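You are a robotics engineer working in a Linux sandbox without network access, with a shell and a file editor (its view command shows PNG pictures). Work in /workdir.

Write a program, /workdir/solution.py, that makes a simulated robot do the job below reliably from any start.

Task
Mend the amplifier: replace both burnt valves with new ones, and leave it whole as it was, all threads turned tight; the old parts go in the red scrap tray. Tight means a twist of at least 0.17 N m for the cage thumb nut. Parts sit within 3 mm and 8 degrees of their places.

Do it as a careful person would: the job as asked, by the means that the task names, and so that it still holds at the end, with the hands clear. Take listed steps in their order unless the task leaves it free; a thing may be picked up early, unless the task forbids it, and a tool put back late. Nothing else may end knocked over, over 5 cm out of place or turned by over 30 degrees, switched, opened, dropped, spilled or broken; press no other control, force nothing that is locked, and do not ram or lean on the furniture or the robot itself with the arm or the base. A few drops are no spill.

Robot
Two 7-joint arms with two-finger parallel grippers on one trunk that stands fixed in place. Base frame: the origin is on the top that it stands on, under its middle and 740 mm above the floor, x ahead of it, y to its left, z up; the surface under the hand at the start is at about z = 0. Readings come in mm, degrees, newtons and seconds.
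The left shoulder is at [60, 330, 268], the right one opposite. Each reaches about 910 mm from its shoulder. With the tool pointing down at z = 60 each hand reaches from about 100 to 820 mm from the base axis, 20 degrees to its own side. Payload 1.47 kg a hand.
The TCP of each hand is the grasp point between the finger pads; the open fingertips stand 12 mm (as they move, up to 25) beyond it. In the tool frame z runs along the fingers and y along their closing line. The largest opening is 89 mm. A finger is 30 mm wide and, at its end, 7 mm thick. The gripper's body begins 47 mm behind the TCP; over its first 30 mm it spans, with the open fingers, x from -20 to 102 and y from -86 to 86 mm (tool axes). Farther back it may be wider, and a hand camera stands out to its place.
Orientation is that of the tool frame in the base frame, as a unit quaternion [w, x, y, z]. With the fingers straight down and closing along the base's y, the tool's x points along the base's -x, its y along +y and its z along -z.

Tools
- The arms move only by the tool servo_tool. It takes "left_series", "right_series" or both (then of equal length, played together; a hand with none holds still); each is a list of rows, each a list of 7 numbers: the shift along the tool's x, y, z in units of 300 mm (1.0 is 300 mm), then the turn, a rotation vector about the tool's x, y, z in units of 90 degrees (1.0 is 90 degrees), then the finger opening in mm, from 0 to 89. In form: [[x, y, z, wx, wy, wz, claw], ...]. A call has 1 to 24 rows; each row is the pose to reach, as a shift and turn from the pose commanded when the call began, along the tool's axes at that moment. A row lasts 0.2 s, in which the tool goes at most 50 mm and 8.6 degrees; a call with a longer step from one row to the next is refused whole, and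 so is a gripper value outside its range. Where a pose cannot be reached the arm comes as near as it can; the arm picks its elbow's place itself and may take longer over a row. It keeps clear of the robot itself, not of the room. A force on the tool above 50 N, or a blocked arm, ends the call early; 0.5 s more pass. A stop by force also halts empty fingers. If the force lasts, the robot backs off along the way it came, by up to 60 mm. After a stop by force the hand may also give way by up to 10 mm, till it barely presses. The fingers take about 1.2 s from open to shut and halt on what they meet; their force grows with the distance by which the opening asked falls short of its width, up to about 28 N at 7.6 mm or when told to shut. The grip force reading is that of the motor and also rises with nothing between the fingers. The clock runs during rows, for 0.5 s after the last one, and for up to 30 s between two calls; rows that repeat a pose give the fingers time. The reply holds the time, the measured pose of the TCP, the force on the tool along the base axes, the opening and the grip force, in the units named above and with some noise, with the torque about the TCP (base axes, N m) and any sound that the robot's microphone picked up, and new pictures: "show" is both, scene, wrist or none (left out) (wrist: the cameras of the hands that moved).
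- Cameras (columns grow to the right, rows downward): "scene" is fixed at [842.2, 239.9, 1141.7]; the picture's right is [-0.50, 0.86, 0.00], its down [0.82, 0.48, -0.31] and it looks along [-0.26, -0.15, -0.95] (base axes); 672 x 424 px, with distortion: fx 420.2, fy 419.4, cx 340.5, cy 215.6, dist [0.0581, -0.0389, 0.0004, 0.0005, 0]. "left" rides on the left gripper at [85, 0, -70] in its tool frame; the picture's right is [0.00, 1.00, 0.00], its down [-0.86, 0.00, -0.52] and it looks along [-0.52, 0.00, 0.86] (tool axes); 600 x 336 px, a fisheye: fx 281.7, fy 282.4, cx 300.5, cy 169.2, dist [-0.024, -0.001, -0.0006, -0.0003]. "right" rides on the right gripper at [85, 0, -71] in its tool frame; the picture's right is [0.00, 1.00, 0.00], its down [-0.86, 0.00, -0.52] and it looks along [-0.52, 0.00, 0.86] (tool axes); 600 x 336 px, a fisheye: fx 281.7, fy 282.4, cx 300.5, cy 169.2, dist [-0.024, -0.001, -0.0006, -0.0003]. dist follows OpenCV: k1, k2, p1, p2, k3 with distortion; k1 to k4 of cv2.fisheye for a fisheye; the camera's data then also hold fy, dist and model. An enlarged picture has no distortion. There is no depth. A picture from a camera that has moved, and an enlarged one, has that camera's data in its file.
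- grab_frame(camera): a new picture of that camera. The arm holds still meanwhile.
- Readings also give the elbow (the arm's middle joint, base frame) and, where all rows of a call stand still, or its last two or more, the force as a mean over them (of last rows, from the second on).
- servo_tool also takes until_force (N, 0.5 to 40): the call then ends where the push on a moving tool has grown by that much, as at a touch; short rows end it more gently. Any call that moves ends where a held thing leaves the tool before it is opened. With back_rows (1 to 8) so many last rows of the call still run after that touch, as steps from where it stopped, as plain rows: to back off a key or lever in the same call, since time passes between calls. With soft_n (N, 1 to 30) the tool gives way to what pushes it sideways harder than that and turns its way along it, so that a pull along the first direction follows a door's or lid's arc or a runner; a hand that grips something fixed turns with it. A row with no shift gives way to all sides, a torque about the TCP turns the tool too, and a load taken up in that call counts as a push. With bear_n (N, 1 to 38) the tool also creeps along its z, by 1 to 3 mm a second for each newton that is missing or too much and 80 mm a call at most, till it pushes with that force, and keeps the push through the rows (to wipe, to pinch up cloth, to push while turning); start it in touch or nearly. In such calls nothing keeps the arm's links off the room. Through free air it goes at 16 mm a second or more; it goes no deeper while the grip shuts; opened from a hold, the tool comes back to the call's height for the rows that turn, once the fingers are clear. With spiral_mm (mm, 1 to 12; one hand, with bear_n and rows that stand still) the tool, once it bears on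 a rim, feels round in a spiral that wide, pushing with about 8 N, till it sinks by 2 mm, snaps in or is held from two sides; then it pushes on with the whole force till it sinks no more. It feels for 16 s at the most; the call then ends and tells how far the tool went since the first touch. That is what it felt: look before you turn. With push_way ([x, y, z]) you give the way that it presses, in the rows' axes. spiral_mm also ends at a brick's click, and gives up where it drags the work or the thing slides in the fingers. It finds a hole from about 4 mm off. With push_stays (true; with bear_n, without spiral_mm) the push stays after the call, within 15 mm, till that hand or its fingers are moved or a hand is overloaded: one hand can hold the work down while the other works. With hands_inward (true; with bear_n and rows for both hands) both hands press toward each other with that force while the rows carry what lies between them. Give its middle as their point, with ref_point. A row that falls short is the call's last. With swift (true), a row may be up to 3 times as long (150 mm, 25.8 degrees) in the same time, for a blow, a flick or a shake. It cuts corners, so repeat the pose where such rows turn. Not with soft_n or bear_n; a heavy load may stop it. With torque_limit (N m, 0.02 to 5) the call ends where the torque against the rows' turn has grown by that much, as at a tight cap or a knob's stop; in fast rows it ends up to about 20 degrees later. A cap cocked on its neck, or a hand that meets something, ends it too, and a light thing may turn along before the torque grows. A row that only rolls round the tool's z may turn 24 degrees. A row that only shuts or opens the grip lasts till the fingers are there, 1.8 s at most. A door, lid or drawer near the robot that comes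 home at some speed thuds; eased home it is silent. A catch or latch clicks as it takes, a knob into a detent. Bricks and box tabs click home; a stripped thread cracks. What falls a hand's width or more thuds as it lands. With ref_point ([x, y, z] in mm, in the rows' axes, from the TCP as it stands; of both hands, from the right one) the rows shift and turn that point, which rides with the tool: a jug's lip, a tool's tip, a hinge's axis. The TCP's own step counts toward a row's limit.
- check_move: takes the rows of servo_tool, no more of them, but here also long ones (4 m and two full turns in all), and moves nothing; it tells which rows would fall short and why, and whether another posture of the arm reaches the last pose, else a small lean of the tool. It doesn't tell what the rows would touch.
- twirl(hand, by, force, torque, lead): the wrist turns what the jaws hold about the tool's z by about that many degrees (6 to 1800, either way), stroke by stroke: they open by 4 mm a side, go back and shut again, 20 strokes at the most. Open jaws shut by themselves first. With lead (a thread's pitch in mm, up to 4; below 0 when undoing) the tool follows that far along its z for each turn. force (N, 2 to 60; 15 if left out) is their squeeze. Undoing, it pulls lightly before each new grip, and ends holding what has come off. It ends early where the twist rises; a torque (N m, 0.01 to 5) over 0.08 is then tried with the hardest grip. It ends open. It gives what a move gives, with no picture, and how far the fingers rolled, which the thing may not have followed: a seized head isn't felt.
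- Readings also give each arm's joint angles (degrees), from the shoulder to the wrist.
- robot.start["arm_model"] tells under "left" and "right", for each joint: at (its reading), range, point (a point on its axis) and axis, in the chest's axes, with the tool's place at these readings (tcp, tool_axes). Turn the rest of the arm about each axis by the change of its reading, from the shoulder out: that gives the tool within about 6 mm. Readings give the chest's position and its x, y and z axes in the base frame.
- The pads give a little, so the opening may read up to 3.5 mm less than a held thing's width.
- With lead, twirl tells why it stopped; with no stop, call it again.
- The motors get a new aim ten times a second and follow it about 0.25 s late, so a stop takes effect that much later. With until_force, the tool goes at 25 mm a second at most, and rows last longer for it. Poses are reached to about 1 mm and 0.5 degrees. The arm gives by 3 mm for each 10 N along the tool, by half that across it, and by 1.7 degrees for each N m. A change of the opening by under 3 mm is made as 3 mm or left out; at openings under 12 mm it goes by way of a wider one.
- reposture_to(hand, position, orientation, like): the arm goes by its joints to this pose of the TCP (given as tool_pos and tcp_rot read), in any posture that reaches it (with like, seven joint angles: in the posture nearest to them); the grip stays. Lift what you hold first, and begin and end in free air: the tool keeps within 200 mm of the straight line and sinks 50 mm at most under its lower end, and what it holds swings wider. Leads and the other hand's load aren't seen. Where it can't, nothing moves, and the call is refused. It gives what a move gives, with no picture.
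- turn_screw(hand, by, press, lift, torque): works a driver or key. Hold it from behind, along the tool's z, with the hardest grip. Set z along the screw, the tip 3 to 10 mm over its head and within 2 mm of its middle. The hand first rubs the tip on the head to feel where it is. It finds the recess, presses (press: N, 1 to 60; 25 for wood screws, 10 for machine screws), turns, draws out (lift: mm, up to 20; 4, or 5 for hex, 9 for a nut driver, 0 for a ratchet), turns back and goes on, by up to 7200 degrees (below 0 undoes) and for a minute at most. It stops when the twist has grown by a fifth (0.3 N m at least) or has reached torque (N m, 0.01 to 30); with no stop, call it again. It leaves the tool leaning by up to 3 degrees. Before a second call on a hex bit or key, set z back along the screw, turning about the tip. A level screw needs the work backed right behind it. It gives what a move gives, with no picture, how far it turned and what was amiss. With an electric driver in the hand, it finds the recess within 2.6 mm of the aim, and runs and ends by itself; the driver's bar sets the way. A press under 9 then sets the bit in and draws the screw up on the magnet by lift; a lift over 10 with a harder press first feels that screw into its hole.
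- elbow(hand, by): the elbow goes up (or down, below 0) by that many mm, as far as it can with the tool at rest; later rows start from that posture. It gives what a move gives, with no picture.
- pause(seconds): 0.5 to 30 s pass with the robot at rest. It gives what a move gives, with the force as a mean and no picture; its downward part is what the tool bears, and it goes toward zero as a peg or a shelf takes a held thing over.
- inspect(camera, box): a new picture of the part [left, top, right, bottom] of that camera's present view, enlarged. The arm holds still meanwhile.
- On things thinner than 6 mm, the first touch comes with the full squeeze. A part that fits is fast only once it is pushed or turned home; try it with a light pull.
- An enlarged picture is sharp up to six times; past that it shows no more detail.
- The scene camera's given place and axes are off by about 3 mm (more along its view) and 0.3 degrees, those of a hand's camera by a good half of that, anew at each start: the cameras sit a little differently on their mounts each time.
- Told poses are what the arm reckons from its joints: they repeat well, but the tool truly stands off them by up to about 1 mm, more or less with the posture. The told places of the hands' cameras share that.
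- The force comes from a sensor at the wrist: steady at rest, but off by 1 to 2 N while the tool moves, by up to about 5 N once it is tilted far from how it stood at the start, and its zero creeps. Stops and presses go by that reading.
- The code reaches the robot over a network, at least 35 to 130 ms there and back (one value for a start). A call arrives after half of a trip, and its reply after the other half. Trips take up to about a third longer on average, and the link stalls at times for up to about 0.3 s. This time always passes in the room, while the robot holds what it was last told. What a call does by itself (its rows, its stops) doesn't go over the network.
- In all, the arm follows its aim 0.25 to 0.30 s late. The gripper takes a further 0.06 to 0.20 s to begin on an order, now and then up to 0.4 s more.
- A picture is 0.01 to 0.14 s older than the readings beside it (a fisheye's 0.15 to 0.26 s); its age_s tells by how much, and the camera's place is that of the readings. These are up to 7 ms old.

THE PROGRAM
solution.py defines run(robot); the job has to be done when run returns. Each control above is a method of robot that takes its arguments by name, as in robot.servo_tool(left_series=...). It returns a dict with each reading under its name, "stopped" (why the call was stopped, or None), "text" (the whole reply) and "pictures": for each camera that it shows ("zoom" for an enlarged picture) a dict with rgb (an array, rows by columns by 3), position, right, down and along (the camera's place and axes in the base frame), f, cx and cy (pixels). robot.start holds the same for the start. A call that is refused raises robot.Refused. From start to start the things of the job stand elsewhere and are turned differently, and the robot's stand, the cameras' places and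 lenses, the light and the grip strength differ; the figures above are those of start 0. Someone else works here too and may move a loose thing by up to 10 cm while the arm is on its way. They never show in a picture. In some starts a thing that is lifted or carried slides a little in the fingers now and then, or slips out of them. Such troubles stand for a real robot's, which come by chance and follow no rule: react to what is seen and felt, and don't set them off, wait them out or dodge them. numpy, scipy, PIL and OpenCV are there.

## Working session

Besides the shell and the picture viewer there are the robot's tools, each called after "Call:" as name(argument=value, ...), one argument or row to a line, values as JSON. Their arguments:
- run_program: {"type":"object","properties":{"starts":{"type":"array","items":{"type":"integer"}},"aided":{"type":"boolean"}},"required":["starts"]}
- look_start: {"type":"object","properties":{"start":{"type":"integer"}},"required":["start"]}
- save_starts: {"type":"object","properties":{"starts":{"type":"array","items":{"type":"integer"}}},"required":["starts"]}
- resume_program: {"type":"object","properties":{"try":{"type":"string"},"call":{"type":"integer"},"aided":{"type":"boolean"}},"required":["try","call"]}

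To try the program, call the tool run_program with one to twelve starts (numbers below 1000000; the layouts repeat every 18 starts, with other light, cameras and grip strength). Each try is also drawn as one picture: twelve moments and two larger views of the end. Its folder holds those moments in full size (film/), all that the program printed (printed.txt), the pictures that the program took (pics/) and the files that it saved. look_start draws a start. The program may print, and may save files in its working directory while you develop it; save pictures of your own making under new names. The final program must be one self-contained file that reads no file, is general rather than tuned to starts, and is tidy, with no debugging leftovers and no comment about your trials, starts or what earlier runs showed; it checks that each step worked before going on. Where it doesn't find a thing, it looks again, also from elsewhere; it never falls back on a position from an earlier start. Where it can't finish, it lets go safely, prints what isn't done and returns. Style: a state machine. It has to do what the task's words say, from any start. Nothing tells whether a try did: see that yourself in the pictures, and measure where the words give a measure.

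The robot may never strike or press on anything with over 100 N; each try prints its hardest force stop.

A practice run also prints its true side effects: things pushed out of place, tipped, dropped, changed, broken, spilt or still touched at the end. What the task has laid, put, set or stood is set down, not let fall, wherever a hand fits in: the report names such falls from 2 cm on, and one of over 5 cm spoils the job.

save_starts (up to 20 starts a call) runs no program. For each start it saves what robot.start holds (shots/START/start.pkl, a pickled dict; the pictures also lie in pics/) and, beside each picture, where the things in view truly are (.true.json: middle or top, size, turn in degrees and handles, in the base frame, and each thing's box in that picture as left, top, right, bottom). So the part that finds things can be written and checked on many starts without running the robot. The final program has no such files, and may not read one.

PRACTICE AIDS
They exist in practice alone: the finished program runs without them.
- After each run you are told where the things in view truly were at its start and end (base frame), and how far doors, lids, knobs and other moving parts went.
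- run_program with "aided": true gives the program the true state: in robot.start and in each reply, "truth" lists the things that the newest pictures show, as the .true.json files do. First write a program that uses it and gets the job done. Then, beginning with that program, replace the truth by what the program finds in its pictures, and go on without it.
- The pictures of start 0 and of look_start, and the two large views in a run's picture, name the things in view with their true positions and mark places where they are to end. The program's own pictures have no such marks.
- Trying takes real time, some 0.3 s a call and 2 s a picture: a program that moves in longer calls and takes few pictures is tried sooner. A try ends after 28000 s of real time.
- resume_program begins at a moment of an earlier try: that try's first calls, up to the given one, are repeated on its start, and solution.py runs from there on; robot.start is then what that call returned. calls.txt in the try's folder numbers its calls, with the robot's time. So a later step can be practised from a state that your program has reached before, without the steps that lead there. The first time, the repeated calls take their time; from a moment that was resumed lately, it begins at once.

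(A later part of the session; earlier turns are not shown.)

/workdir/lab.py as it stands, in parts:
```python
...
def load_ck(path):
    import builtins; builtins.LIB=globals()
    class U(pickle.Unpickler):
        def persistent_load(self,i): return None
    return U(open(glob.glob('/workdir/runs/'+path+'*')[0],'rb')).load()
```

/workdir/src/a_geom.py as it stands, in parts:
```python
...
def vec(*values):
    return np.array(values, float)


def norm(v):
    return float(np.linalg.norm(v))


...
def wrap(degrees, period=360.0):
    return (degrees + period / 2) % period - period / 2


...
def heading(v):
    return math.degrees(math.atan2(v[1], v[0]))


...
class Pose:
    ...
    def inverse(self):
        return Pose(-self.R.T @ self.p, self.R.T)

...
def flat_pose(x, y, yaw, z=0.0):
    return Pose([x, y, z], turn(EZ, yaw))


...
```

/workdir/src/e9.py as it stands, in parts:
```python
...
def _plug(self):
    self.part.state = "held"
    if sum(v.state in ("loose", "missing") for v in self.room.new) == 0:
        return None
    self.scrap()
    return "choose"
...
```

```bash
cd /workdir && cat > tv.sh <<'EOF'
#!/bin/bash
awk -v a=$2 -v b=$3 '/^#/{n=substr($1,2)+0} n>=a&&n<=b' runs/$1*/trace.txt | sed "s/ servo / /; s/'fitted'/F/g; s/'missing'/?/g; s/'loose'/L/g; s/'scrapped'/S/g; s/'mended'/M/g; s/ j\[[^]]*\]//; s/stopped in row/STOP/; s/(left hand)//; s/ t=[0-9.]* ([0-9]*r)//; s/('burnt[^)]*),*//g;s/('valve blo[^)]*),*//g" | cut -c1-${4:-170}
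EOF
chmod +x tv.sh; ./tv.sh 035_start144 215 262 | sed "s/('cage thum[^)]*),*//g" | grep -v "l\[[123]\] .*,13[2-5]\.[0-9]\] F"; ./tv.sh 035_start144 281 290; ./tv.sh 035_start144 355 397 | sed "s/('cage thum[^)]*),*//g"
```

```text
#215 l[13] [524.7,141.6,240.8] F[-0.5,-0.2,-0.3] T[0.02,-0.08,0.0] op 28.4/27.6
#216 inspe left
     fit see_load valve_outline sup 0.72 seen 0.78 moved [0.1, -0.0, 0.9] 0.6deg -> [524.8,141.8,209.7] yaw -2.1 z[0.009,0.002,1.0]
#217 l[1] [524.5,141.4,240.8] F[-0.5,-0.2,-0.5] T[0.02,-0.07,0.0] op 28.4/27.5
#218 l[5] [524.6,141.9,185.1] F[-0.4,-0.3,-0.4] T[0.03,-0.06,0.0] op 28.4/28.0
#219 inspe left
     fit plug socket_outline sup 0.89 seen 1.00 moved [0.2, 0.3, -0.0] 0.1deg -> [524.3,142.4,54.0] yaw -1.8 z[-0.0,-0.0,1.0]
#222 l[10] [524.1,142.1,128.3] F[-0.3,-0.2,-2.4] T[0.01,-0.08,0.0] op 28.1/27.6 until_force=7 STOP 5 : FORCE
#224 l[10] [523.9,141.9,127.8] F[-0.3,-0.1,0.8] T[0.07,-0.03,-0.04] op 28.1/28.3 until_force=7 STOP 6 : FORCE
#226 l[10] [524.0,141.0,130.2] F[-1.0,0.1,0.3] T[0.01,-0.02,0.01] op 28.1/27.8 until_force=7 STOP 5 : FORCE
#228 l[10] [526.4,140.8,131.8] F[-0.4,-0.4,0.4] T[0.03,-0.07,0.0] op 28.1/27.3 until_force=7 STOP 5 : FORCE
#231 l[10] [526.2,141.7,131.8] F[-0.4,-0.1,0.4] T[0.05,-0.05,0.0] op 28.1/27.4 until_force=7 STOP 4 : FORCE
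#233 l[10] [525.9,143.2,131.6] F[-0.3,-0.1,0.4] T[0.01,-0.03,0.0] op 28.1/27.6 until_force=7 STOP 4 : FORCE
#235 l[10] [524.7,143.3,131.7] F[-0.4,-0.2,0.4] T[0.05,-0.08,0.0] op 28.1/27.1 until_force=7 STOP 5 : FORCE
#237 l[10] [522.9,141.8,128.0] F[0.1,-0.2,0.5] T[0.02,-0.12,-0.04] op 28.1/28.1 until_force=7 STOP 5 : FORCE
#239 l[10] [523.1,141.0,131.4] F[-0.2,0.7,-0.5] T[0.08,-0.07,0.0] op 28.1/27.8 until_force=7 STOP 5 : FORCE
#242 l[10] [523.7,139.2,131.6] F[-0.2,-0.2,0.3] T[0.04,-0.04,0.0] op 28.1/27.8 until_force=7 STOP 4 : FORCE
#245 l[10] [526.2,139.4,131.8] F[-0.1,-0.3,0.2] T[0.02,-0.04,0.0] op 28.1/28.3 until_force=7 STOP 5 : FORCE
#248 l[10] [527.8,141.6,131.6] F[-0.5,-0.1,0.2] T[0.02,-0.07,0.0] op 28.1/28.2 until_force=7 STOP 5 : FORCE
#251 l[10] [527.0,143.0,131.5] F[-0.3,-0.1,0.2] T[0.01,-0.07,0.0] op 28.1/27.5 until_force=7 STOP 5 : FORCE
#254 l[10] [526.5,145.3,131.5] F[-0.4,-0.1,0.4] T[0.01,-0.04,0.0] op 28.1/28.0 until_force=7 STOP 5 : FORCE
#257 l[10] [524.9,145.1,131.5] F[-0.3,-0.1,0.1] T[0.0,-0.07,0.0] op 28.1/28.3 until_force=7 STOP 5 : FORCE
#260 l[10] [522.4,144.1,131.6] F[-0.5,-0.1,0.5] T[0.02,-0.02,0.0] op 28.1/27.9 until_force=7 STOP 5 : FORCE
#261 l[5] [522.0,144.3,151.4] F[-0.3,0.0,-0.5] T[-0.01,-0.05,-0.01] op 28.1/28.3
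#262 l[5] [524.5,142.5,239.7] F[-0.4,-0.2,-0.7] T[0.02,-0.05,0.0] op 28.1/28.0
!! SETBACK plug
== recover (call 262) real 1208s [L, L, L, S, S, 'held', L]
     truth [('valve cag',[434,414,46],179,0),('new valve',[510,-165,16],-17,92),('new valve',[525,143,205],98,2),('cage thum',[676,257,6],
#281 inspe left
     fit measure post_outline sup 0.78 seen 1.00 moved [-0.0, -0.7, 0.0] 0.0deg -> [522.7,100.2,142.5] yaw 88.1 z[-0.0,0.0,1.0]
== plug (call 281) real 1285s [L, L, L, S, S, 'held', L]
     truth [('valve cag',[434,414,46],179,0),('new valve',[510,-165,16],-17,92),('new valve',[511,136,212],-26,1),('cage thum',[675,328,6],158,0),('cage thum',[676,257,6]
#282 l[15] [524.5,142.5,240.0] F[-0.4,0.1,-0.4] T[-0.02,-0.06,0.0] op 28.1/28.2
#283 inspe left
     fit see_load valve_outline sup 0.48 seen 0.88 moved [0.8, 0.1, -4.1] 2.6deg -> [525.7,143.0,204.8] yaw -2.2 z[-0.031,-0.038,0.999]
     fit see_load valve_outline sup 0.77 seen 0.86 moved [0.2, -0.2, -7.0] 0.7deg -> [525.1,142.7,201.8] yaw -2.2 z[-0.011,-0.012,1.0]
#284 l[1] [524.8,143.2,246.7] F[-0.3,0.0,-0.4] T[0.0,-0.05,-0.01] op 28.1/27.7
#285 l[5] [525.0,143.4,192.6] F[-0.4,-0.2,-0.4] T[0.02,-0.06,0.0] op 28.1/28.1
#286 inspe left
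     fit plug socket_outline sup 0.93 seen 1.00 moved [0.4, 0.2, -0.0] 0.1deg -> [524.5,142.4,54.0] yaw -1.8 z[-0.0,0.0,1.0]
#287 l[3] [525.2,143.7,140.6] F[-0.4,-0.1,-0.2] T[0.01,-0.06,0.0] op 28.1/28.2
#288 l[1] [524.6,142.1,141.4] F[-0.4,-0.1,-0.3] T[0.01,-0.06,0.0] op 28.1/27.3
#289 l[10] [525.0,142.3,138.2] F[-0.7,-0.2,0.0] T[-0.02,-0.03,0.0] op 28.1/28.5 until_force=7 STOP 5 : FORCE
#290 l[1] [524.6,143.3,141.0] F[-0.3,-0.1,-0.5] T[0.0,-0.05,-0.01] op 28.1/27.9
#355 inspe left
     fit measure post_outline sup 0.80 seen 1.00 moved [0.2, -0.7, 0.0] 0.0deg -> [522.9,100.3,142.5] yaw 88.1 z[0.0,-0.0,1.0]
== plug (call 355) real 1509s [L, L, L, S, S, 'held', L]
     truth [('valve cag',[434,414,46],179,0),('new valve',[510,-165,16],-17,92),('new valve',[511,137,202],-26,1),('cage thum',[676,257,6]
#356 l[15] [525.3,143.1,247.1] F[-0.4,0.0,-0.7] T[-0.01,-0.07,-0.01] op 28.1/27.5
#357 inspe left
     fit see_load valve_outline sup 0.74 seen 0.88 moved [-0.1, -0.6, -5.3] 1.5deg -> [525.2,142.3,203.7] yaw -2.2 z[0.014,0.023,1.0]
#358 l[1] [525.5,142.3,251.9] F[-0.5,-0.1,-0.7] T[0.01,-0.08,0.0] op 28.1/27.6
#359 l[5] [525.0,142.5,197.0] F[-0.5,-0.1,-0.5] T[-0.01,-0.07,0.0] op 28.1/27.8
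#360 inspe left
     fit plug socket_outline sup 0.90 seen 1.00 moved [0.2, 0.2, 0.0] 0.0deg -> [524.4,142.3,54.0] yaw -1.9 z[0.0,-0.0,1.0]
#361 l[3] [524.8,142.4,146.0] F[-0.5,-0.1,-0.6] T[0.0,-0.08,0.0] op 28.1/28.2
#362 l[10] [526.3,142.5,140.8] F[-0.7,-0.1,0.2] T[0.02,-0.09,0.0] op 28.1/28.2 until_force=7 STOP 6 : FORCE
#363 l[1] [523.4,143.0,146.3] F[-0.3,0.0,-0.8] T[0.0,-0.06,0.0] op 28.1/27.5
#364 l[1] [522.9,142.7,146.4] F[-0.3,-0.1,-0.8] T[0.01,-0.06,-0.01] op 28.1/27.8
#365 l[10] [524.1,142.2,137.0] F[-0.1,-0.3,0.3] T[0.04,-0.11,-0.04] op 28.1/27.9 until_force=7 STOP 7 : FORCE
#366 l[2] [524.0,142.0,137.0] F[-1.2,0.9,5.0] T[0.11,-0.06,-0.03] op 28.1/28.2
#367 l[2] [524.3,142.2,134.6] F[-2.5,0.3,7.4] T[0.09,0.08,-0.04] op 28.1/27.8
#368 l[2] [524.4,142.4,134.3] F[-3.4,1.7,12.8] T[0.19,0.09,-0.1] op 28.1/28.2
#369 l[2] [524.4,142.3,134.3] F[-4.7,2.7,18.1] T[0.24,0.18,-0.1] op 28.1/27.5
#370 l[2] [524.6,142.5,134.1] F[-4.5,2.9,21.6] T[0.26,0.18,-0.09] op 28.1/27.9
#371 l[2] [524.6,141.8,133.7] F[-4.6,2.4,27.1] T[0.2,0.2,-0.09] op 28.1/27.9
#372 l[4] [525.5,142.0,134.1] F[-0.4,-2.3,0.4] T[-0.2,-0.1,-0.06] op 28.1/27.9
#373 l[1] [525.2,143.5,133.1] F[-0.5,0.0,-0.3] T[0.0,-0.06,0.0] op 40.0/0.0
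#374 l[8] [524.7,141.8,209.1] F[-0.6,0.0,-0.5] T[0.0,-0.09,-0.01] op 40.0/0.0 until_force=6
== press_valve (call 374) real 1554s [L, L, L, S, S, 'started', L]
     truth [('valve cag',[434,414,46],179,0),('new valve',[510,-165,16],-17,92),('new valve',[516,141,90],89,12),('cage thum',[676,257,6],
#375 l[5] [525.2,142.9,197.8] F[-0.4,-0.1,-0.3] T[0.0,-0.06,0.0] op 43.9/0.2
#376 inspe left
     fit sight valve_outline sup 0.58 seen 1.00 moved [-0.8, -0.7, 2.2] 4.6deg -> [523.4,141.4,91.2] yaw -1.9 z[0.081,0.005,0.997]
#377 l[1] [525.3,142.9,197.8] F[-0.3,-0.1,-0.3] T[0.01,-0.05,0.0] op 2.2/0.1
#378 l[2] [525.5,143.0,171.3] F[-0.4,0.0,-0.3] T[-0.01,-0.07,-0.01] op 2.2/0.0
#379 l[1] [525.1,141.9,171.1] F[-0.5,0.0,-0.3] T[-0.01,-0.08,-0.01] op 2.2/0.0
#380 l[9] [525.3,142.6,157.6] F[-0.5,-0.2,0.3] T[0.0,-0.03,0.0] op 2.2/0.1 until_force=3 STOP 7 : FORCE
#381 l[2] [525.9,142.1,157.4] F[-1.3,-0.4,4.6] T[-0.03,0.01,0.0] op 2.2/0.1
#382 l[2] [525.2,142.0,156.7] F[-1.9,-0.5,8.3] T[-0.06,0.07,0.0] op 2.2/0.1
#383 l[2] [526.3,142.0,155.8] F[-1.4,-0.5,12.5] T[-0.07,0.12,-0.01] op 2.2/0.1
#384 l[2] [526.7,141.8,155.5] F[-1.4,-1.5,16.9] T[-0.09,0.18,-0.01] op 2.2/0.1
#385 l[2] [526.5,141.7,155.4] F[1.2,-1.6,20.0] T[-0.08,0.17,-0.04] op 0.0/22.0
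#386 l[2] [526.5,141.9,155.4] F[-0.2,-1.4,24.9] T[-0.09,0.28,-0.03] op 0.0/22.3
#387 l[2] [526.9,142.1,155.2] F[-0.9,-1.2,30.5] T[-0.09,0.35,0.0] op 0.0/21.6
#388 l[2] [526.8,142.1,155.3] F[1.5,-1.3,34.3] T[-0.08,0.35,-0.08] op 0.0/22.4
#389 l[2] [526.7,142.0,155.3] F[1.4,-1.3,39.9] T[-0.08,0.43,-0.08] op 0.0/21.8
#390 l[2] [526.9,141.9,155.2] F[1.7,-1.2,43.9] T[-0.08,0.47,0.0] op 0.0/21.7
#391 l[7] [526.6,144.3,156.1] F[-0.5,0.1,0.6] T[0.0,-0.05,-0.01] op 2.2/0.0 STOP 7 : the held thing left the tool; the commanded pose is now the measured one
#392 l[3] [523.9,142.2,167.7] F[-0.3,0.0,-0.3] T[-0.01,-0.04,0.0] op 2.2/0.1
#393 l[1] [523.9,142.2,167.7] F[-0.3,0.0,-0.4] T[0.0,-0.05,-0.01] op 43.9/0.1
#394 l[1] [524.2,142.0,197.4] F[-0.2,-0.2,-0.4] T[0.02,-0.03,0.0] op 43.9/0.1
!! SETBACK press_valve
== recover (call 394) real 1594s [L, L, L, S, S, ?, L]
     truth [('valve cag',[434,414,46],179,0),('new valve',[510,-165,16],-17,92),('new valve',[517,142,88],89,11),('cage thum',[676,257,6],
#395 l[2] [524.5,141.9,197.9] F[-0.3,0.0,-0.3] T[-0.01,-0.04,0.0] op 51.8/0.0
#396 l[6] [523.8,141.6,258.5] F[-0.4,0.0,-0.4] T[-0.01,-0.06,-0.01] op 51.8/0.0 until_force=6
#397 r[2] [420.2,-380.1,360.2] F[0.7,0.2,-0.6] T[-0.04,0.11,0.01] op 88.9/0.0
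== survey (call 397) real 1599s [L, L, L, S, S, ?, L]
     truth [('valve cag',[434,414,46],179,0),('new valve',[510,-165,16],-17,92),('new valve',[517,142,88],89,11),('cage thum',[676,257,6],
```

```bash
cd /workdir && grep -n "def load_ck" -A12 lab.py; cat > t47.py <<'EOF'
from lab import *
import glob,re
for run in sorted(glob.glob('runs/03[25]_*')+glob.glob('runs/029_*')):
    out=[]
    for f in sorted(glob.glob(run+'/ck_*_plug.pkl')):
        try: job,st=load_ck(f.split('runs/')[1][:-4])
        except Exception as e: out.append('ERR'+str(e)[:30]); continue
        h=job.hand; v=h.pose*job.part.hold
        T=[t for t in job.link.latest.get('truth',[]) if t['name']=='new valve']
        t=min(T,key=lambda t:norm(vec(*t['centre'])-v.p))
        best=min(np.arange(-40,40,.25),key=lambda a:abs(wrap(heading((v*flat_pose(0,0,a)).R[:,1])-t['yaw'])))
        side=wrap(job.part.hold.inverse().yaw)
        out.append(f"{f.split('ck_')[1][:3]} {h.side[0]} tilt{t['tilt']:3d} err {best:+5.1f} side {side:+4.0f}")
    print(run[5:],' | '.join(out))
EOF
OMP_NUM_THREADS=1 python3 t47.py; grep -n "def stripe_turned" -B2 -A32 src/*.py | grep -v "^src/dev" | cut -d- -f3- | head -60
```

```text
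76:def load_ck(path):
77-    import builtins; builtins.LIB=globals()
78-    class U(pickle.Unpickler):
79-        def persistent_load(self,i): return None
80-    return U(open(glob.glob('/workdir/runs/'+path+'*')[0],'rb')).load()
029_start108 190 l tilt 51 err  +4.8 side  +55 | 232 l tilt 50 err  -2.0 side  +55
029_start109 164 l tilt 49 err  -4.0 side  +55 | 218 l tilt 50 err  +4.2 side  +55
029_start110 149 r tilt  1 err  +1.2 side  +55 | 205 l tilt 50 err  -0.8 side  +55
029_start111 148 r tilt  0 err  -0.8 side  +55 | 192 l tilt 51 err  +0.5 side  -55
029_start112 146 r tilt  1 err  +0.5 side  +55 | 201 l tilt 50 err  -2.0 side  +55
029_start113 152 r tilt  1 err  +0.2 side  +55 | 205 l tilt 50 err  +1.2 side  +55
029_start114 317 r tilt  0 err  +2.0 side  +55 | 350 r tilt  0 err  +0.5 side  +55
029_start115 161 l tilt 50 err  -4.2 side  +55 | 214 l tilt 50 err  +4.5 side  +55
029_start116 145 r tilt  0 err  +0.0 side  +55 | 196 l tilt 50 err  -1.0 side  +55
029_start117 175 r tilt  0 err  +1.0 side  +55 | 218 l tilt 50 err  -2.0 side  +55
029_start118 164 l tilt 51 err  -4.8 side  +55 | 218 l tilt 51 err  +3.5 side  +55
029_start119 142 r tilt  1 err  -0.2 side  +55 | 174 r tilt  0 err  +2.0 side  +55
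032_start120 173 l tilt 51 err  +3.2 side  +55 | 217 l tilt 50 err  +0.0 side  +55
032_start121 183 l tilt 50 err  -1.2 side  +55 | 240 l tilt 50 err  -2.0 side  +55
032_start122 183 l tilt 50 err  +5.2 side  +55 | 254 l tilt 50 err  +0.5 side  +55
032_start123 164 r tilt  0 err  +0.0 side  +55 | 209 l tilt 50 err  -5.5 side  +55
032_start124 185 l tilt 50 err  -1.0 side  +55 | 243 l tilt 50 err  +3.2 side  +55
032_start125 215 l tilt 50 err  -1.2 side  +55 | 284 l tilt 50 err  -3.5 side  +55
032_start126 195 l tilt 51 err  +5.2 side  +55 | 269 l tilt  9 err  -0.2 side  +55 | 313 l tilt 50 err  -2.2 side  +55
032_start127 198 l tilt 50 err  -4.0 side  +55 | 254 l tilt 51 err  +4.2 side  +55
032_start130 146 r tilt  0 err  +1.2 side  +55 | 211 l tilt 51 err  +0.2 side  +55
032_start131 147 r tilt  0 err  +0.0 side  +55 | 204 l tilt 50 err  +0.8 side  +55
032_start132 183 r tilt  0 err  +1.8 side  +55 | 215 r tilt  0 err  +0.5 side  +55
032_start135 148 r tilt  0 err  -2.0 side  +55 | 196 l tilt 51 err  -2.2 side  +55
035_start128 149 r tilt  0 err  -0.2 side  +55 | 205 l tilt 49 err  -1.5 side  +55
035_start129 148 r tilt  1 err  +0.8 side  +55 | 191 l tilt 51 err  +1.0 side  -55
035_start133 169 l tilt 50 err  +7.2 side  +55 | 224 l tilt 50 err  +3.8 side  +55
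035_start134 158 r tilt  0 err  +0.2 side  +55 | 203 l tilt 51 err  +0.5 side  +55
035_start136 163 l tilt 50 err  -2.0 side  +55 | 218 l tilt 50 err  +0.8 side  +55
035_start137 144 r tilt  0 err  +1.2 side  +55 | 176 r tilt  0 err  -0.2 side  +55
035_start138 234 l tilt 50 err  +1.5 side  +55 | 276 l tilt 50 err  -0.8 side  +55
035_start139 176 l tilt 51 err  -1.5 side  +55 | 237 l tilt 50 err  +0.5 side  +55
035_start142 225 l tilt 50 err  -2.0 side  +55 | 283 l tilt 50 err  -1.2 side  +55
035_start143 200 l tilt 51 err  -2.0 side  +55 | 257 l tilt 50 err  +1.2 side  +55
035_start144 214 l tilt 51 err  +5.8 side  +55 | 281 l tilt  1 err +10.2 side  +55 | 355 l tilt  1 err +10.2 side  +55
035_start150 153 r tilt  1 err  +0.8 side  +55 | 196 r tilt  0 err  +0.5 side  +55


src/f_things.py:238:def stripe_turned(views, pose, screens=()):
    """The valve's pose with its x toward the stripe, and how clearly the stripe shows."""
    angles = np.arange(0, 360, 2)
    radial = np.array([level(angle) for angle in angles])
    heights = np.r_[np.arange(-28, -11, 2), np.arange(-6, 25, 3)]
    points = pose(radial[:, None] * np.where(heights < -10, 16.2, 15.0)[:, None] + np.outer(heights, EZ))
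    found, looked = np.zeros(len(angles)), np.full(len(angles), 4.0)
    for view in views:
        uv, seen = view.sees(points, screens)
        facing = ramp(radial @ unit(pose.inverse()(view.pose.p) * (1, 1, 0)), 0.25, 0.5)[:, None] * seen
        found += (tint_of(sample(view.colours(0.3, pose.p), uv), "yellow") * facing).sum(1)
        looked += facing.sum(1)
    share = found / looked
    inner, outer = (ndimage.uniform_filter1d(share, width, mode="wrap") for width in (7, 21))
    peak = int(np.argmax(inner - outer))
    near = np.arange(peak - 7, peak + 8)
    weights = np.maximum(share[near % len(angles)] - 0.3 * inner[peak], 1e-6)
    return pose * flat_pose(0, 0, 2 * np.average(near, weights=weights)), 1.5 * (inner - outer)[peak]
```

```bash
cd /workdir && grep -n "^==\|^!!" runs/035_start128/trace.txt | cut -d: -f2 | cut -c1-32 | tr '\n' ' ' | sed 's/== //g; s/real [0-9]*s*//g; s/ \[[^ ]*//g' | cut -c560-1500; echo;  grep "^==\|^!!" runs/035_start143/trace.txt | cut -c1-32 | tr '\n' ' ' | sed 's/== //g; s/real [0-9]*s*//g; s/ \[[^ ]*//g' | cut -c560-1500
```

```text
ll 221)  fetch_part (call 222)  lift_part (call 222)  fit_cage (call 230)  check_seat (call 239)  fetch_part (call 240)  lift_part (call 240)  fit_nut (call 247)  screw_down (call 255)  check_seat (call 277)  fetch_part (call 278)  lift_part (call 278)  fit_nut (call 286)  screw_down (call 294)  !! SETBACK screw_down recover (call 366)  survey (call 369)   measure (call 379)  undo_nut (call 388)  !! SETBACK undo_nut recover (call 418)  survey (call 421)   search_seats (call 430)  measure (call 435)  undo_nut (call 443)  fit_nut (call 453)  screw_down (call 460)  check_seat (call 483)  finish (call 484)   report (call 486)   

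200)  check_seat (call 219)  fetch_lying (call 220)  roll_away (call 220)  find_again (call 229)  fetch_lying (call 233)  pick_up (call 233)  hand_over (call 240)  plug (call 257)  check_seat (call 276)  fetch_part (call 277)  lift_part (call 277)  fit_cage (call 283)  !! SETBACK fit_cage recover (call 320)  park (call 323)  measure (call 329)  fetch_part (call 337)  lift_part (call 337)  fit_cage (call 343)  check_seat (call 351)  fetch_part (call 352)  lift_part (call 352)  !! SETBACK lift_part recover (call 358)  survey (call 361)   search_seats (call 370)  search_near (call 370)  measure (call 378)  fetch_part (call 387)  lift_part (call 387)  fit_nut (call 393)  screw_down (call 400)  check_seat (call 423)  fetch_part (call 424)  lift_part (call 424)  fit_nut (call 432)  screw_down (call 439)  check_seat (call 462)  finish (call 467)   report (call 468)   
```

```bash
cd /workdir && ./tv.sh 035_start128 286 312 190 | sed "s/('new valve[^)]*),*//g"; echo ...; ./tv.sh 035_start128 358 397 190 | sed "s/('new valve[^)]*),*//g" | grep -v "furnish\|inspe\|grab"; echo ...;  ./tv.sh 035_start128 414 418 190 | sed "s/('new valve[^)]*),*//g"; ./tv.sh 035_start128 443 462 190 | sed "s/('new valve[^)]*),*//g"
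```

```text
#286 l[3] [446.1,318.7,67.2] F[0.4,-0.5,-0.8] T[0.1,0.07,0.03] op 23.2/28.1
== fit_nut (call 286) real 1386s [M, 'held', M, S, S, M, M]
     truth [('valve cag',[562,86,96],102,0),('cage thum',[446,318,46],157,0),('cage thum',[548,154,149],-58,0),]
#287 l[14] [578.5,21.7,218.4] F[0.3,-0.3,-1.1] T[0.06,0.05,0.01] op 23.2/27.2
#288 l[8] [578.9,21.9,218.2] F[0.0,-0.2,-0.4] T[0.03,0.0,0.02] op 23.2/27.7
#289 l[2] [578.8,22.0,217.9] F[-0.2,-0.3,-0.6] T[0.05,-0.03,0.02] op 23.2/28.1
#290 inspe left
     fit see_load nut_outline sup 0.95 seen 0.75 moved [-0.1, 0.7, -0.4] 1.6deg -> [579.0,22.4,189.9] yaw 140.5 z[0.019,-0.017,1.0]
#291 inspe left
     fit fit_nut stud_outline sup 0.97 seen 1.00 moved [-0.2, 0.3, -0.0] 0.0deg -> [576.2,21.7,142.5] yaw 102.2 z[-0.0,0.0,1.0]
#292 l[2] [577.5,21.9,186.8] F[0.0,-0.3,-0.5] T[0.06,0.0,0.03] op 23.2/28.0
#293 l[1] [576.0,22.5,186.6] F[0.1,-0.3,-0.6] T[0.05,0.02,0.03] op 23.2/28.1
#294 l[8] [575.9,21.5,176.0] F[-0.3,-0.2,0.0] T[0.02,0.04,0.02] op 23.2/27.6 until_force=6 STOP 7 : FORCE
== screw_down (call 294) real 1419s [M, 'started', M, S, S, M, M]
     truth [('valve cag',[562,86,96],102,0),('cage thum',[576,21,154],-63,0),('cage thum',[548,154,149],-58,0),]
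#295 l[1] [575.9,21.5,176.0] F[-0.1,-0.2,-0.2] T[0.02,0.04,0.02] op 23.2/27.8
#296 l[15] [575.7,21.6,175.4] F[-2.4,-0.7,-0.3] T[0.02,0.02,0.03] op 23.2/28.0 torque_limit=0.13
#297 l[17] [576.0,21.8,175.4] F[-0.2,0.1,-0.3] T[0.0,-0.02,0.02] op 32.4/0.1
#298 l[1] [575.8,21.5,175.4] F[-0.9,-0.8,0.0] T[0.01,0.0,0.04] op 24.8/27.8
#299 l[15] [575.9,21.5,174.3] F[0.3,0.0,0.0] T[-0.06,0.03,0.05] op 24.8/27.7 torque_limit=0.13
#300 l[17] [576.3,22.8,173.7] F[-0.3,0.1,-0.5] T[0.02,-0.03,0.02] op 32.8/0.1
#301 l[1] [575.6,21.9,174.0] F[-0.6,-1.7,0.2] T[0.06,0.04,0.01] op 23.2/28.2
#302 l[15] [575.7,21.8,172.7] F[-1.9,-1.8,0.0] T[-0.03,0.05,0.04] op 23.2/28.3 torque_limit=0.13
#303 l[17] [576.7,22.1,172.7] F[0.2,-0.3,-0.1] T[0.07,0.04,0.02] op 32.4/0.1
#304 l[1] [576.1,21.5,174.1] F[-1.6,-0.7,2.4] T[0.05,0.01,0.04] op 24.8/27.7
#305 l[15] [575.7,21.6,172.7] F[-0.6,0.2,0.3] T[-0.05,0.06,0.03] op 24.8/27.4 torque_limit=0.13
#306 l[17] [576.2,21.5,171.9] F[-0.1,-0.5,-0.1] T[0.1,-0.02,0.02] op 32.8/0.1
#307 l[1] [576.1,21.4,172.0] F[-0.8,-1.1,0.1] T[0.06,0.06,0.01] op 23.2/27.8
#308 l[15] [575.8,21.5,171.1] F[0.0,0.1,-0.1] T[-0.03,0.12,0.0] op 23.2/28.2 torque_limit=0.13
#309 l[17] [575.9,21.8,171.5] F[0.0,-0.2,-0.2] T[0.07,0.0,0.01] op 32.4/0.1
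#310 l[1] [575.7,21.5,171.6] F[-0.8,-0.8,0.3] T[0.03,0.0,0.02] op 24.8/27.9
#311 l[15] [575.9,21.6,170.5] F[-1.6,-0.9,-0.3] T[0.12,-0.09,0.05] op 24.8/28.1 torque_limit=0.13
#312 l[17] [576.1,21.7,170.6] F[-0.1,-0.2,0.0] T[0.05,-0.01,0.02] op 32.8/0.1
...
#358 l[1] [574.9,22.1,170.7] F[1.7,0.9,-0.2] T[0.29,-0.18,-0.05] op 24.8/27.3
#359 l[15] [575.8,21.8,170.9] F[2.6,-1.0,-0.1] T[0.03,0.06,0.0] op 24.0/27.7 torque_limit=0.13 STOP 3 : the torque grew by the amount asked; the commanded pose is now the measured one
#360 l[14] [575.6,22.1,170.9] F[1.5,-0.5,-0.1] T[0.06,-0.02,-0.01] op 24.0/27.7 torque_limit=0.25 STOP 2 : the torque grew by the amount asked; the commanded pose is now the measured one
#361 l[14] [575.4,22.6,170.9] F[0.0,0.1,0.3] T[0.09,0.07,-0.01] op 24.0/27.4 torque_limit=0.24 STOP 2 : the torque grew by the amount asked; the commanded pose is now the measured one
#362 l[14] [575.5,22.4,170.9] F[0.7,-0.9,-0.1] T[0.11,-0.1,0.03] op 24.0/28.0 torque_limit=0.24 STOP 2 : the torque grew by the amount asked; the commanded pose is now the measured one
#363 l[14] [575.4,22.7,170.9] F[0.2,-0.5,-0.1] T[0.12,-0.03,0.0] op 24.4/27.7 torque_limit=0.28 STOP 2 : the torque grew by the amount asked; the commanded pose is now the measured one
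#364 l[14] [575.5,22.7,170.8] F[0.7,-0.6,-0.2] T[0.09,0.01,-0.04] op 24.4/27.7 torque_limit=0.25 STOP 2 : the torque grew by the amount asked; the commanded pose is now the measured one
#365 l[14] [575.5,22.8,170.8] F[0.2,-0.3,-0.2] T[0.1,0.0,-0.06] op 24.4/28.2 torque_limit=0.21 STOP 2 : the torque grew by the amount asked; the commanded pose is now the measured one
#366 l[4] [574.0,21.2,169.8] F[0.0,-0.4,0.1] T[0.08,0.02,0.0] op 33.2/0.0
!! SETBACK screw_down
== recover (call 366) real 1684s [M, F, M, S, S, M, M]
     truth [('valve cag',[562,86,96],102,0),('cage thum',[576,21,148],-81,0),('cage thum',[548,154,149],-58,0),]
#367 l[2] [574.0,21.1,169.7] F[0.0,-0.3,0.1] T[0.07,0.0,0.01] op 41.2/0.1
#368 l[6] [572.9,23.0,230.2] F[0.1,-0.6,-0.3] T[0.12,0.02,0.01] op 41.2/0.1 until_force=6
#369 r[2] [419.3,-379.1,358.0] F[-0.4,-0.1,-0.6] T[0.01,-0.04,0.02] op 88.8/0.0
== survey (call 369) real 1690s [M, F, M, S, S, M, M]
     truth [('valve cag',[562,86,96],102,0),('cage thum',[576,21,148],-81,0),('cage thum',[548,154,149],-58,0),]
#370 l[12] [420.5,380.3,359.7] F[-0.2,-0.6,0.0] T[0.11,-0.03,0.01] op 88.8/0.0
#371 repos l[0] [420.6,379.8,359.9] F[0.0,-0.5,0.2] T[0.09,0.01,0.01] op 88.8/0.0
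#372 r[7] [578.7,-301.9,385.0] F[-0.2,0.0,-0.7] T[-0.02,0.0,0.02] op 88.8/0.0
#374 r[7] [419.1,-378.6,358.0] F[-0.4,0.2,-0.6] T[-0.04,-0.04,0.02] op 88.8/0.1
#375 l[8] [559.8,163.0,385.6] F[-0.2,-0.4,0.0] T[0.09,-0.02,0.01] op 88.8/0.2
#377 l[10] [599.7,483.6,385.8] F[-0.2,-0.4,0.0] T[0.08,-0.03,0.0] op 88.8/0.0
== measure (call 379) real 1718s [M, F, M, S, S, M, M]
     truth [('valve cag',[562,86,96],102,0),('cage thum',[576,21,148],-81,0),('cage thum',[548,154,149],-58,0),]
#380 l[11] [512.5,137.8,247.4] F[0.2,-0.3,-0.1] T[0.07,0.04,0.0] op 88.8/0.0
#382 l[7] [531.9,189.4,247.4] F[0.0,-0.6,-0.3] T[0.1,0.01,0.01] op 88.8/0.1
     fit measure nut_outline sup 0.76 seen 1.00 moved [-0.1, 0.0, -0.0] 0.0deg -> [547.5,154.4,142.5] yaw 102.2 z[0.0,-0.0,1.0]
#384 l[6] [539.0,12.3,246.7] F[-0.2,-0.2,-0.5] T[0.06,-0.03,0.01] op 88.8/0.0
#386 l[7] [566.9,58.3,247.2] F[-0.3,-0.1,-0.5] T[0.04,-0.04,0.0] op 88.8/0.1
#387 repos l[0] [567.8,59.1,247.5] F[-0.3,-0.1,-0.5] T[0.04,-0.03,0.01] op 88.8/0.1
     fit measure nut_outline sup 0.58 seen 1.00 moved [0.4, -0.3, 0.0] 0.0deg -> [576.8,21.1,142.5] yaw 102.2 z[0.0,0.0,1.0]
== undo_nut (call 388) real 1738s [M, F, M, S, S, M, M]
     truth [('valve cag',[562,86,96],102,0),('cage thum',[576,21,148],-81,0),('cage thum',[548,154,149],-58,0),]
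#389 l[5] [577.0,21.2,214.9] F[-0.2,-0.2,-0.2] T[0.06,-0.03,0.01] op 36.0/0.0
     fit sight nut_outline sup 0.82 seen 1.00 moved [0.1, -0.1, -0.0] 0.0deg -> [576.9,21.2,142.5] yaw 102.4 z[-0.0,-0.0,1.0]
#391 l[8] [576.8,21.5,215.2] F[0.0,-0.3,-0.1] T[0.06,-0.01,0.01] op 36.0/0.0
#392 l[1] [576.8,21.4,215.1] F[-0.3,-0.2,-0.2] T[0.04,-0.04,0.01] op 36.0/0.1
#393 l[10] [576.8,21.4,170.1] F[0.4,-0.1,0.2] T[0.05,0.07,0.01] op 36.0/0.1 until_force=5
#394 l[1] [576.7,21.2,170.0] F[-0.1,-0.5,0.3] T[-0.04,0.14,0.09] op 23.6/27.9
#395 l[16] [576.6,20.9,170.7] F[-0.6,-0.6,0.0] T[0.02,0.0,-0.16] op 24.8/27.6
#396 l[16] [576.7,21.1,171.2] F[-0.3,-0.2,0.3] T[0.06,-0.03,0.02] op 32.8/0.0
#397 l[16] [576.4,21.0,171.4] F[-2.1,-1.3,0.4] T[0.13,-0.06,-0.23] op 24.8/27.9
...
#414 l[17] [576.7,21.4,179.5] F[-0.5,-0.1,0.1] T[0.06,-0.06,0.02] op 32.8/0.1
#415 l[19] [576.8,20.8,180.3] F[0.8,-1.5,-7.4] T[0.0,-0.13,0.04] op 23.2/28.8
#416 l[17] [576.7,22.2,179.2] F[-0.3,-0.2,0.1] T[0.06,-0.04,0.01] op 32.4/0.1
#417 l[19] [577.0,20.6,180.5] F[2.7,-3.4,-5.8] T[-0.05,-0.09,0.0] op 24.8/28.0
#418 l[17] [577.1,21.7,180.7] F[-0.3,0.0,-0.1] T[0.05,-0.03,0.02] op 32.8/0.0
!! SETBACK undo_nut
== recover (call 418) real 1981s [M, ?, M, S, S, M, M]
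     truth [('valve cag',[562,87,96],102,0),('cage thum',[576,21,153],-174,0),('cage thum',[548,154,149],-58,0),]
#443 inspe left
     fit measure nut_outline sup 0.81 seen 1.00 moved [-0.3, 0.5, 0.0] 0.0deg -> [576.5,21.8,147.1] yaw 102.4 z[0.0,0.0,1.0]
== undo_nut (call 443) real 2044s [M, F, M, S, S, M, M]
     truth [('valve cag',[562,87,96],102,0),('cage thum',[576,21,153],-174,0),('cage thum',[548,154,149],-58,0),]
#444 l[5] [576.6,21.6,219.3] F[0.0,0.2,0.1] T[0.02,0.01,0.02] op 35.6/0.0
#445 inspe left
     fit sight nut_outline sup 0.87 seen 1.00 moved [0.4, -0.1, 0.0] 0.0deg -> [576.9,21.5,147.1] yaw 102.3 z[0.0,-0.0,1.0]
#446 l[8] [576.9,22.1,218.7] F[-0.1,0.1,0.0] T[0.02,0.0,0.03] op 35.6/0.1
#447 l[1] [576.9,21.5,219.8] F[0.0,0.3,0.3] T[0.0,0.01,0.02] op 35.6/0.1
#448 l[9] [577.0,21.3,173.7] F[0.1,-0.1,0.4] T[0.05,0.02,0.01] op 35.6/0.0 until_force=5
#449 l[1] [576.7,21.1,175.0] F[-0.9,-1.2,0.1] T[-0.01,-0.03,0.03] op 24.0/27.9
#450 l[19] [576.7,20.9,176.1] F[0.5,-4.0,-4.6] T[-0.03,-0.08,-0.01] op 23.2/27.9
#451 l[17] [576.9,21.3,175.9] F[-0.3,0.3,0.4] T[-0.01,-0.03,0.02] op 32.4/0.1
#452 l[19] [576.8,21.3,179.1] F[-0.8,-0.8,-0.7] T[0.0,-0.03,0.02] op 24.8/28.0
#453 l[4] [577.1,22.1,200.2] F[-0.5,0.1,-0.1] T[0.03,-0.06,0.01] op 24.8/27.3
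== fit_nut (call 453) real 2105s [M, 'held', M, S, S, M, M]
     truth [('valve cag',[562,87,96],102,0),('cage thum',[577,22,178],137,0),('cage thum',[548,154,149],-58,0),]
#454 l[16] [576.1,21.2,217.7] F[-0.5,0.0,-0.3] T[0.04,-0.07,0.01] op 24.8/28.1
#455 l[8] [576.8,21.9,217.6] F[-0.4,0.3,-0.4] T[0.0,-0.05,0.02] op 24.8/27.7
#456 l[2] [576.8,21.8,217.5] F[-0.4,0.3,-0.4] T[-0.01,-0.06,0.01] op 24.8/27.8
#457 inspe left
     fit see_load nut_outline sup 0.91 seen 0.89 moved [0.1, 0.7, -1.4] 1.1deg -> [576.9,22.5,188.6] yaw 136.9 z[0.012,-0.012,1.0]
#458 inspe left
     fit fit_nut stud_outline sup 0.98 seen 1.00 moved [-0.3, 0.2, 0.0] 0.0deg -> [576.3,21.8,142.5] yaw 102.3 z[-0.0,0.0,1.0]
#459 l[2] [575.9,21.2,188.2] F[0.4,0.3,-0.2] T[0.0,0.06,0.02] op 24.8/27.8
#460 l[8] [576.3,21.0,176.3] F[0.3,-0.2,0.4] T[0.02,0.0,0.01] op 24.8/27.7 until_force=6 STOP 8 : FORCE
== screw_down (call 460) real 2126s [M, 'started', M, S, S, M, M]
     truth [('valve cag',[562,87,96],102,0),('cage thum',[576,21,155],139,0),('cage thum',[548,154,149],-58,0),]
#461 l[1] [576.3,21.0,176.3] F[0.4,-0.1,0.3] T[0.0,0.02,0.01] op 24.8/28.0
#462 l[15] [576.3,21.2,175.4] F[0.0,0.5,0.0] T[0.03,0.0,0.03] op 24.8/28.0 torque_limit=0.13
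```

```bash
cd /workdir && ./tv.sh 035_start143 283 296 190 | sed "s/('new valve[^)]*),*//g;s/('cage thum[^)]*),*//g"; echo ...; ./tv.sh 035_start143 317 329 190 | sed "s/('new valve[^)]*),*//g;s/('cage thum[^)]*),*//g"; echo; ./tv.sh 035_start143 343 351 190 | sed "s/('new valve[^)]*),*//g;s/('cage thum[^)]*),*//g"; for r in runs/035_*; do awk -v r=$(basename $r) '/^== /{ if (n) printf "%s:%d ", st, n; st=substr($2,1,5); n=0 } /until_force/{ if ((st=="fit_n" && /until_force=6 /) || (st=="plug" && /until_force=7/) || (st=="fit_c" && /until_force=3/)) n++ } END{print r}' $r/trace.txt; done
```

```text
#283 l[3] [494.5,149.4,125.9] F[-0.3,0.1,-2.0] T[-0.02,-0.04,0.0] op 52.0/28.3
== fit_cage (call 283) real 1274s [L, L, 'held', S, S, M, M]
     truth [('valve cag',[495,149,87],105,0),]
#284 l[13] [651.2,167.3,256.7] F[-0.3,0.0,-2.0] T[0.01,-0.04,0.0] op 52.0/27.8
#285 inspe left
     fit see_load cage_outline sup 0.81 seen 0.88 moved [0.2, 4.1, -3.2] 2.2deg -> [651.4,171.2,168.6] yaw 91.9 z[0.001,-0.038,0.999]
#286 l[1] [651.2,166.6,260.1] F[-0.3,-0.1,-1.9] T[0.02,-0.05,0.0] op 52.0/27.5
#287 l[21] [651.3,166.3,156.2] F[-0.1,0.1,-1.9] T[-0.01,-0.01,0.0] op 52.0/27.8 until_force=5
#288 l[1] [651.2,166.3,156.2] F[-0.2,0.2,-1.8] T[-0.02,-0.03,0.0] op 52.0/27.9
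#289 l[9] [651.3,166.0,141.9] F[-0.3,0.2,-1.1] T[0.1,-0.05,0.01] op 52.0/27.8 until_force=3 STOP 9 : FORCE
#290 l[1] [649.1,165.9,155.3] F[-0.3,0.1,-1.7] T[-0.02,-0.04,-0.01] op 52.0/28.0
#291 l[9] [650.2,166.7,149.4] F[1.2,0.3,-2.4] T[-0.03,-0.05,-0.11] op 52.0/27.7 until_force=3 STOP 4 : FORCE
#292 l[1] [650.1,165.0,157.5] F[-0.5,0.2,-2.3] T[-0.01,-0.06,0.0] op 52.0/27.6
#293 l[9] [650.7,165.3,141.8] F[0.1,0.5,-1.8] T[0.01,-0.06,-0.04] op 52.0/27.7 until_force=3 STOP 9 : FORCE
#294 l[1] [651.9,164.5,157.0] F[-0.3,0.1,-1.7] T[-0.02,-0.04,0.0] op 52.0/27.5
#295 l[9] [652.0,165.5,153.6] F[-0.6,0.5,-1.7] T[0.02,-0.08,0.0] op 52.0/28.0 until_force=3 STOP 3 : FORCE
#296 l[1] [653.3,166.2,156.1] F[-0.4,-0.1,-1.8] T[0.03,-0.05,-0.01] op 52.0/28.0
...
#317 l[9] [650.8,169.8,153.6] F[-0.3,0.2,-0.8] T[0.04,-0.06,-0.02] op 52.0/28.3 until_force=3 STOP 4 : FORCE
#318 l[1] [648.5,168.9,155.7] F[-0.3,0.0,-2.0] T[0.01,-0.04,0.0] op 52.0/27.7
#319 l[9] [648.8,168.9,153.5] F[-0.1,0.2,-1.1] T[0.04,-0.01,0.0] op 52.0/27.6 until_force=3 STOP 4 : FORCE
#320 l[8] [650.5,165.8,259.2] F[-0.3,0.1,-2.5] T[-0.01,-0.04,-0.01] op 52.0/27.7
!! SETBACK fit_cage
== recover (call 320) real 1403s [L, L, 'held', S, S, M, M]
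     truth [('valve cag',[651,164,216],92,1),]
#321 l[2] [651.5,166.6,259.7] F[-0.5,0.1,-1.7] T[-0.02,-0.06,0.0] op 52.0/28.0
#322 l[6] [651.2,168.4,320.1] F[-0.2,0.0,-1.6] T[0.0,-0.03,-0.01] op 52.0/27.9 until_force=20
#323 r[2] [418.5,-378.5,359.0] F[0.0,0.8,-0.4] T[-0.11,-0.01,0.0] op 88.8/0.0
== park (call 323) real 1416s [L, L, 'held', S, S, M, M]
     truth [('valve cag',[651,167,277],92,1),]
#324 inspe left
     fit see_load cage_outline sup 0.88 seen 0.88 moved [0.4, 0.9, -0.4] 0.7deg -> [651.3,169.6,231.5] yaw 91.7 z[0.002,-0.008,1.0]
#325 l[15] [493.4,149.4,118.6] F[-0.4,0.1,-1.8] T[0.0,-0.05,-0.01] op 52.0/28.0
#326 l[2] [493.3,149.6,104.3] F[-0.1,0.0,-1.9] T[0.0,-0.02,0.0] op 52.0/28.7
#327 l[6] [493.3,148.9,90.2] F[-0.1,0.0,-1.8] T[0.01,-0.01,0.0] op 52.0/27.7 until_force=2.5 STOP 5 : FORCE
#328 l[1] [493.7,149.6,91.1] F[-0.2,0.0,-0.2] T[0.01,-0.02,-0.01] op 66.4/0.2
#329 l[5] [493.3,151.4,136.2] F[-0.5,0.2,0.0] T[-0.02,-0.08,-0.01] op 66.4/0.0 until_force=6
== measure (call 329) real 1440s [L, L, L, S, S, M, M]
     truth [('valve cag',[494,149,46],105,0),]

#343 l[3] [494.7,149.4,125.5] F[-0.3,-0.1,-2.2] T[0.02,-0.04,-0.01] op 52.0/27.8
== fit_cage (call 343) real 1473s [L, L, 'held', S, S, M, M]
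     truth [('valve cag',[495,149,86],105,0),]
#344 l[13] [651.4,166.7,258.2] F[-0.4,0.1,-1.9] T[-0.01,-0.05,-0.01] op 52.0/27.6
#345 inspe left
     fit see_load cage_outline sup 0.96 seen 0.88 moved [0.1, 0.5, -0.5] 0.4deg -> [652.1,167.4,172.1] yaw 91.8 z[-0.007,-0.007,1.0]
#346 l[1] [651.4,166.6,258.1] F[-0.3,0.0,-1.8] T[0.02,-0.04,-0.01] op 52.0/28.4
#347 l[21] [651.8,166.7,154.2] F[-0.4,0.0,-2.1] T[0.0,-0.06,-0.01] op 52.0/28.1 until_force=5
#348 l[1] [651.7,166.5,154.4] F[-0.6,-0.1,-1.8] T[0.02,-0.08,-0.01] op 52.0/27.7
#349 l[9] [651.7,166.9,135.9] F[-0.9,0.3,-1.1] T[0.08,-0.09,-0.02] op 52.0/27.8 until_force=3 STOP 9 : FORCE
#350 l[1] [651.7,166.8,136.0] F[-0.3,0.0,0.0] T[0.0,-0.03,-0.01] op 71.6/0.0
#351 l[6] [651.5,167.0,196.3] F[-0.5,0.1,0.2] T[-0.01,-0.07,-0.01] op 71.6/0.1 until_force=6
== check_seat (call 351) real 1501s [L, L, M, S, S, M, M]
     truth [('valve cag',[652,166,96],92,0),]
plug:1 plug:1 fit_c:1 fit_n:1 fit_n:1 fit_n:1 035_start128
plug:1 plug:1 fit_c:1 fit_n:6 fit_n:2 035_start129
plug:1 plug:1 fit_c:1 fit_n:1 fit_n:2 035_start133
plug:1 plug:1 fit_c:1 fit_n:1 fit_n:1 035_start134
plug:1 plug:1 fit_c:1 fit_n:1 fit_n:1 035_start136
plug:1 plug:1 fit_c:1 fit_n:1 fit_n:1 035_start137
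plug:1 plug:1 fit_c:1 fit_n:1 fit_n:1 035_start138
plug:2 plug:2 fit_c:1 fit_n:1 fit_n:1 035_start139
plug:1 plug:1 fit_c:1 fit_n:1 fit_n:2 035_start142
plug:1 plug:1 fit_c:16 fit_c:1 fit_n:1 fit_n:1 035_start143
plug:16 plug:16 plug:2 035_start144
plug:1 plug:1 fit_c:1 fit_n:2 fit_n:1 035_start150
```

```bash
cd /workdir && ./tv.sh 035_start128 313 345 150 | sed 's/: the torque.*//; s/torque_limit/lim/' | awk '{print $1,$2,$3,$5,$7,$8,$9,$10}'; for r in runs/029_* runs/032_* runs/035_*; do awk -v r=$(basename $r) '/^#/{ if ($0 ~ /heard: snap/ && st!="") { match(prev,/F\[[^]]*\]/); f=substr(prev,RSTART+2,RLENGTH-3); split(f,a,","); printf "%s:%.0f ", substr(st,1,2), a[3] }; prev=$0 } /^== /{st=$2} END{printf "(%s) ", substr(r,10)}' $r/trace.txt; done; echo; ./tv.sh 032_start126 211 211 400 | grep truth | cut -c1-200
```

```text
#313 l[1] [575.9,21.6,170.6] T[0.07,0.03,0.02] 23.2/27.1   
#314 l[15] [576.1,21.3,170.4] T[0.16,-0.06,-0.03] 24.4/28.3 lim=0.13 STOP 8
#315 l[14] [576.3,21.3,170.4] T[0.0,-0.01,-0.11] 23.2/27.5 lim=0.22 STOP 4
#316 l[14] [576.4,21.2,170.4] T[0.03,0.02,-0.12] 23.2/28.3 lim=0.14 STOP 2
#317 l[14] [576.5,21.3,170.0] T[0.06,-0.03,-0.04] 23.2/27.9 lim=0.13 STOP 2
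#318 l[14] [576.6,21.3,170.0] T[0.05,-0.07,0.0] 23.2/27.6 lim=0.21 STOP 2
#319 l[14] [576.6,21.3,170.0] T[-0.04,0.09,-0.01] 23.2/27.8 lim=0.25 STOP 2
#320 l[14] [576.7,21.2,169.9] T[-0.05,0.07,0.0] 23.2/27.3 lim=0.24 STOP 2
#321 l[9] [574.0,21.7,170.1] T[0.06,-0.03,0.02] 32.4/0.1   
#322 l[1] [575.0,22.2,171.3] T[0.07,-0.02,0.15] 24.8/27.7   
#323 l[15] [575.4,22.4,170.8] T[0.03,0.02,0.1] 23.6/27.8 lim=0.13 STOP 3
#324 l[14] [575.2,22.7,170.8] T[0.12,-0.11,0.04] 24.0/28.0 lim=0.28 STOP 2
#325 l[14] [575.5,22.8,170.8] T[0.09,-0.03,0.02] 24.0/27.9 lim=0.28 STOP 2
#326 l[14] [575.5,23.1,170.8] T[0.07,-0.07,0.02] 24.0/27.9 lim=0.27 STOP 2
#327 l[14] [575.5,23.1,170.7] T[0.07,-0.05,0.03] 24.0/28.0 lim=0.27 STOP 2
#328 l[14] [575.7,23.3,170.7] T[0.09,0.13,-0.04] 24.4/28.1 lim=0.28 STOP 3
#329 l[14] [575.7,23.1,170.7] T[0.04,0.09,-0.06] 24.4/27.6 lim=0.21 STOP 2
#330 l[4] [573.1,21.2,169.9] T[0.07,-0.02,0.02] 32.4/0.1   
#331 l[1] [574.7,22.2,170.5] T[0.12,-0.08,-0.1] 24.8/28.0   
#332 l[15] [575.2,22.7,170.4] T[0.07,0.0,0.05] 23.6/27.3 lim=0.13 STOP 3
#333 l[14] [575.0,23.5,170.4] T[0.09,0.09,0.06] 23.6/27.7 lim=0.28 STOP 2
#334 l[14] [575.2,22.8,170.4] T[0.04,0.02,0.04] 24.0/27.8 lim=0.28 STOP 2
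#335 l[14] [575.0,23.4,170.4] T[0.06,-0.07,0.05] 24.0/28.4 lim=0.28 STOP 2
#336 l[14] [575.1,22.9,170.1] T[0.06,-0.01,0.0] 24.0/27.8 lim=0.28 STOP 2
#337 l[14] [575.1,23.0,170.1] T[0.04,0.03,-0.02] 24.0/28.5 lim=0.25 STOP 2
#338 l[14] [575.2,22.9,170.1] T[0.02,0.03,0.01] 24.0/28.1 lim=0.23 STOP 2
#339 l[4] [573.9,21.9,170.5] T[0.1,-0.02,0.02] 33.2/0.0   
#340 l[1] [574.5,22.7,170.6] T[0.2,-0.05,0.14] 24.8/28.0   
#341 l[15] [575.7,21.9,170.6] T[0.06,-0.04,-0.05] 24.4/27.8 lim=0.13 STOP 3
#342 l[14] [575.5,22.1,170.6] T[0.09,-0.09,-0.04] 24.4/27.3 lim=0.2 STOP 2
#343 l[14] [575.6,22.1,170.6] T[0.08,0.04,-0.06] 24.4/27.8 lim=0.21 STOP 2
#344 l[14] [575.7,22.0,170.5] T[0.05,0.12,-0.03] 24.4/27.3 lim=0.19 STOP 2
#345 l[14] [575.7,22.4,170.5] T[0.06,0.07,-0.07] 24.4/27.6 lim=0.22 STOP 2
pl:19 pl:18 (108) pl:20 pl:18 (109) pl:19 pl:21 (110) pl:18 pl:19 (111) pl:21 pl:17 (112) pl:18 pl:21 (113) pl:18 pl:21 (114) pl:19 pl:18 (115) pl:20 pl:17 (116) pl:17 pl:20 (117) pl:20 pl:21 (118) pl:20 pl:17 (119) pl:18 pl:20 (120) pl:19 pl:18 (121) pr:20 pl:17 (122) pl:19 pl:18 (123) pl:20 pl:18 (124) pl:18 pl:22 (125) pl:21 pl:17 (126) pl:17 pl:18 (127) pl:20 pl:18 (130) pl:18 pl:18 (131) pl:18 pl:20 (132) pl:20 pl:19 (135) pl:18 pl:17 (128) pl:19 pl:18 (129) pl:19 pl:18 (133) pl:18 pl:17 (134) pl:20 pl:20 (136) pl:20 pl:20 (137) pl:20 pl:19 (138) pl:17 pl:19 (139) pl:21 pl:20 (142) pl:22 pl:24 (143) (144) pl:18 pl:18 (150) 
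     truth [('valve cag',[433,414,46],180,0),('new valve',[510,-165,16],-17,92),('new valve',[518,141,91],89,10),('cage thum',[673,173,6],144,0),('cage thum',[674,305,6],137,0),]
```

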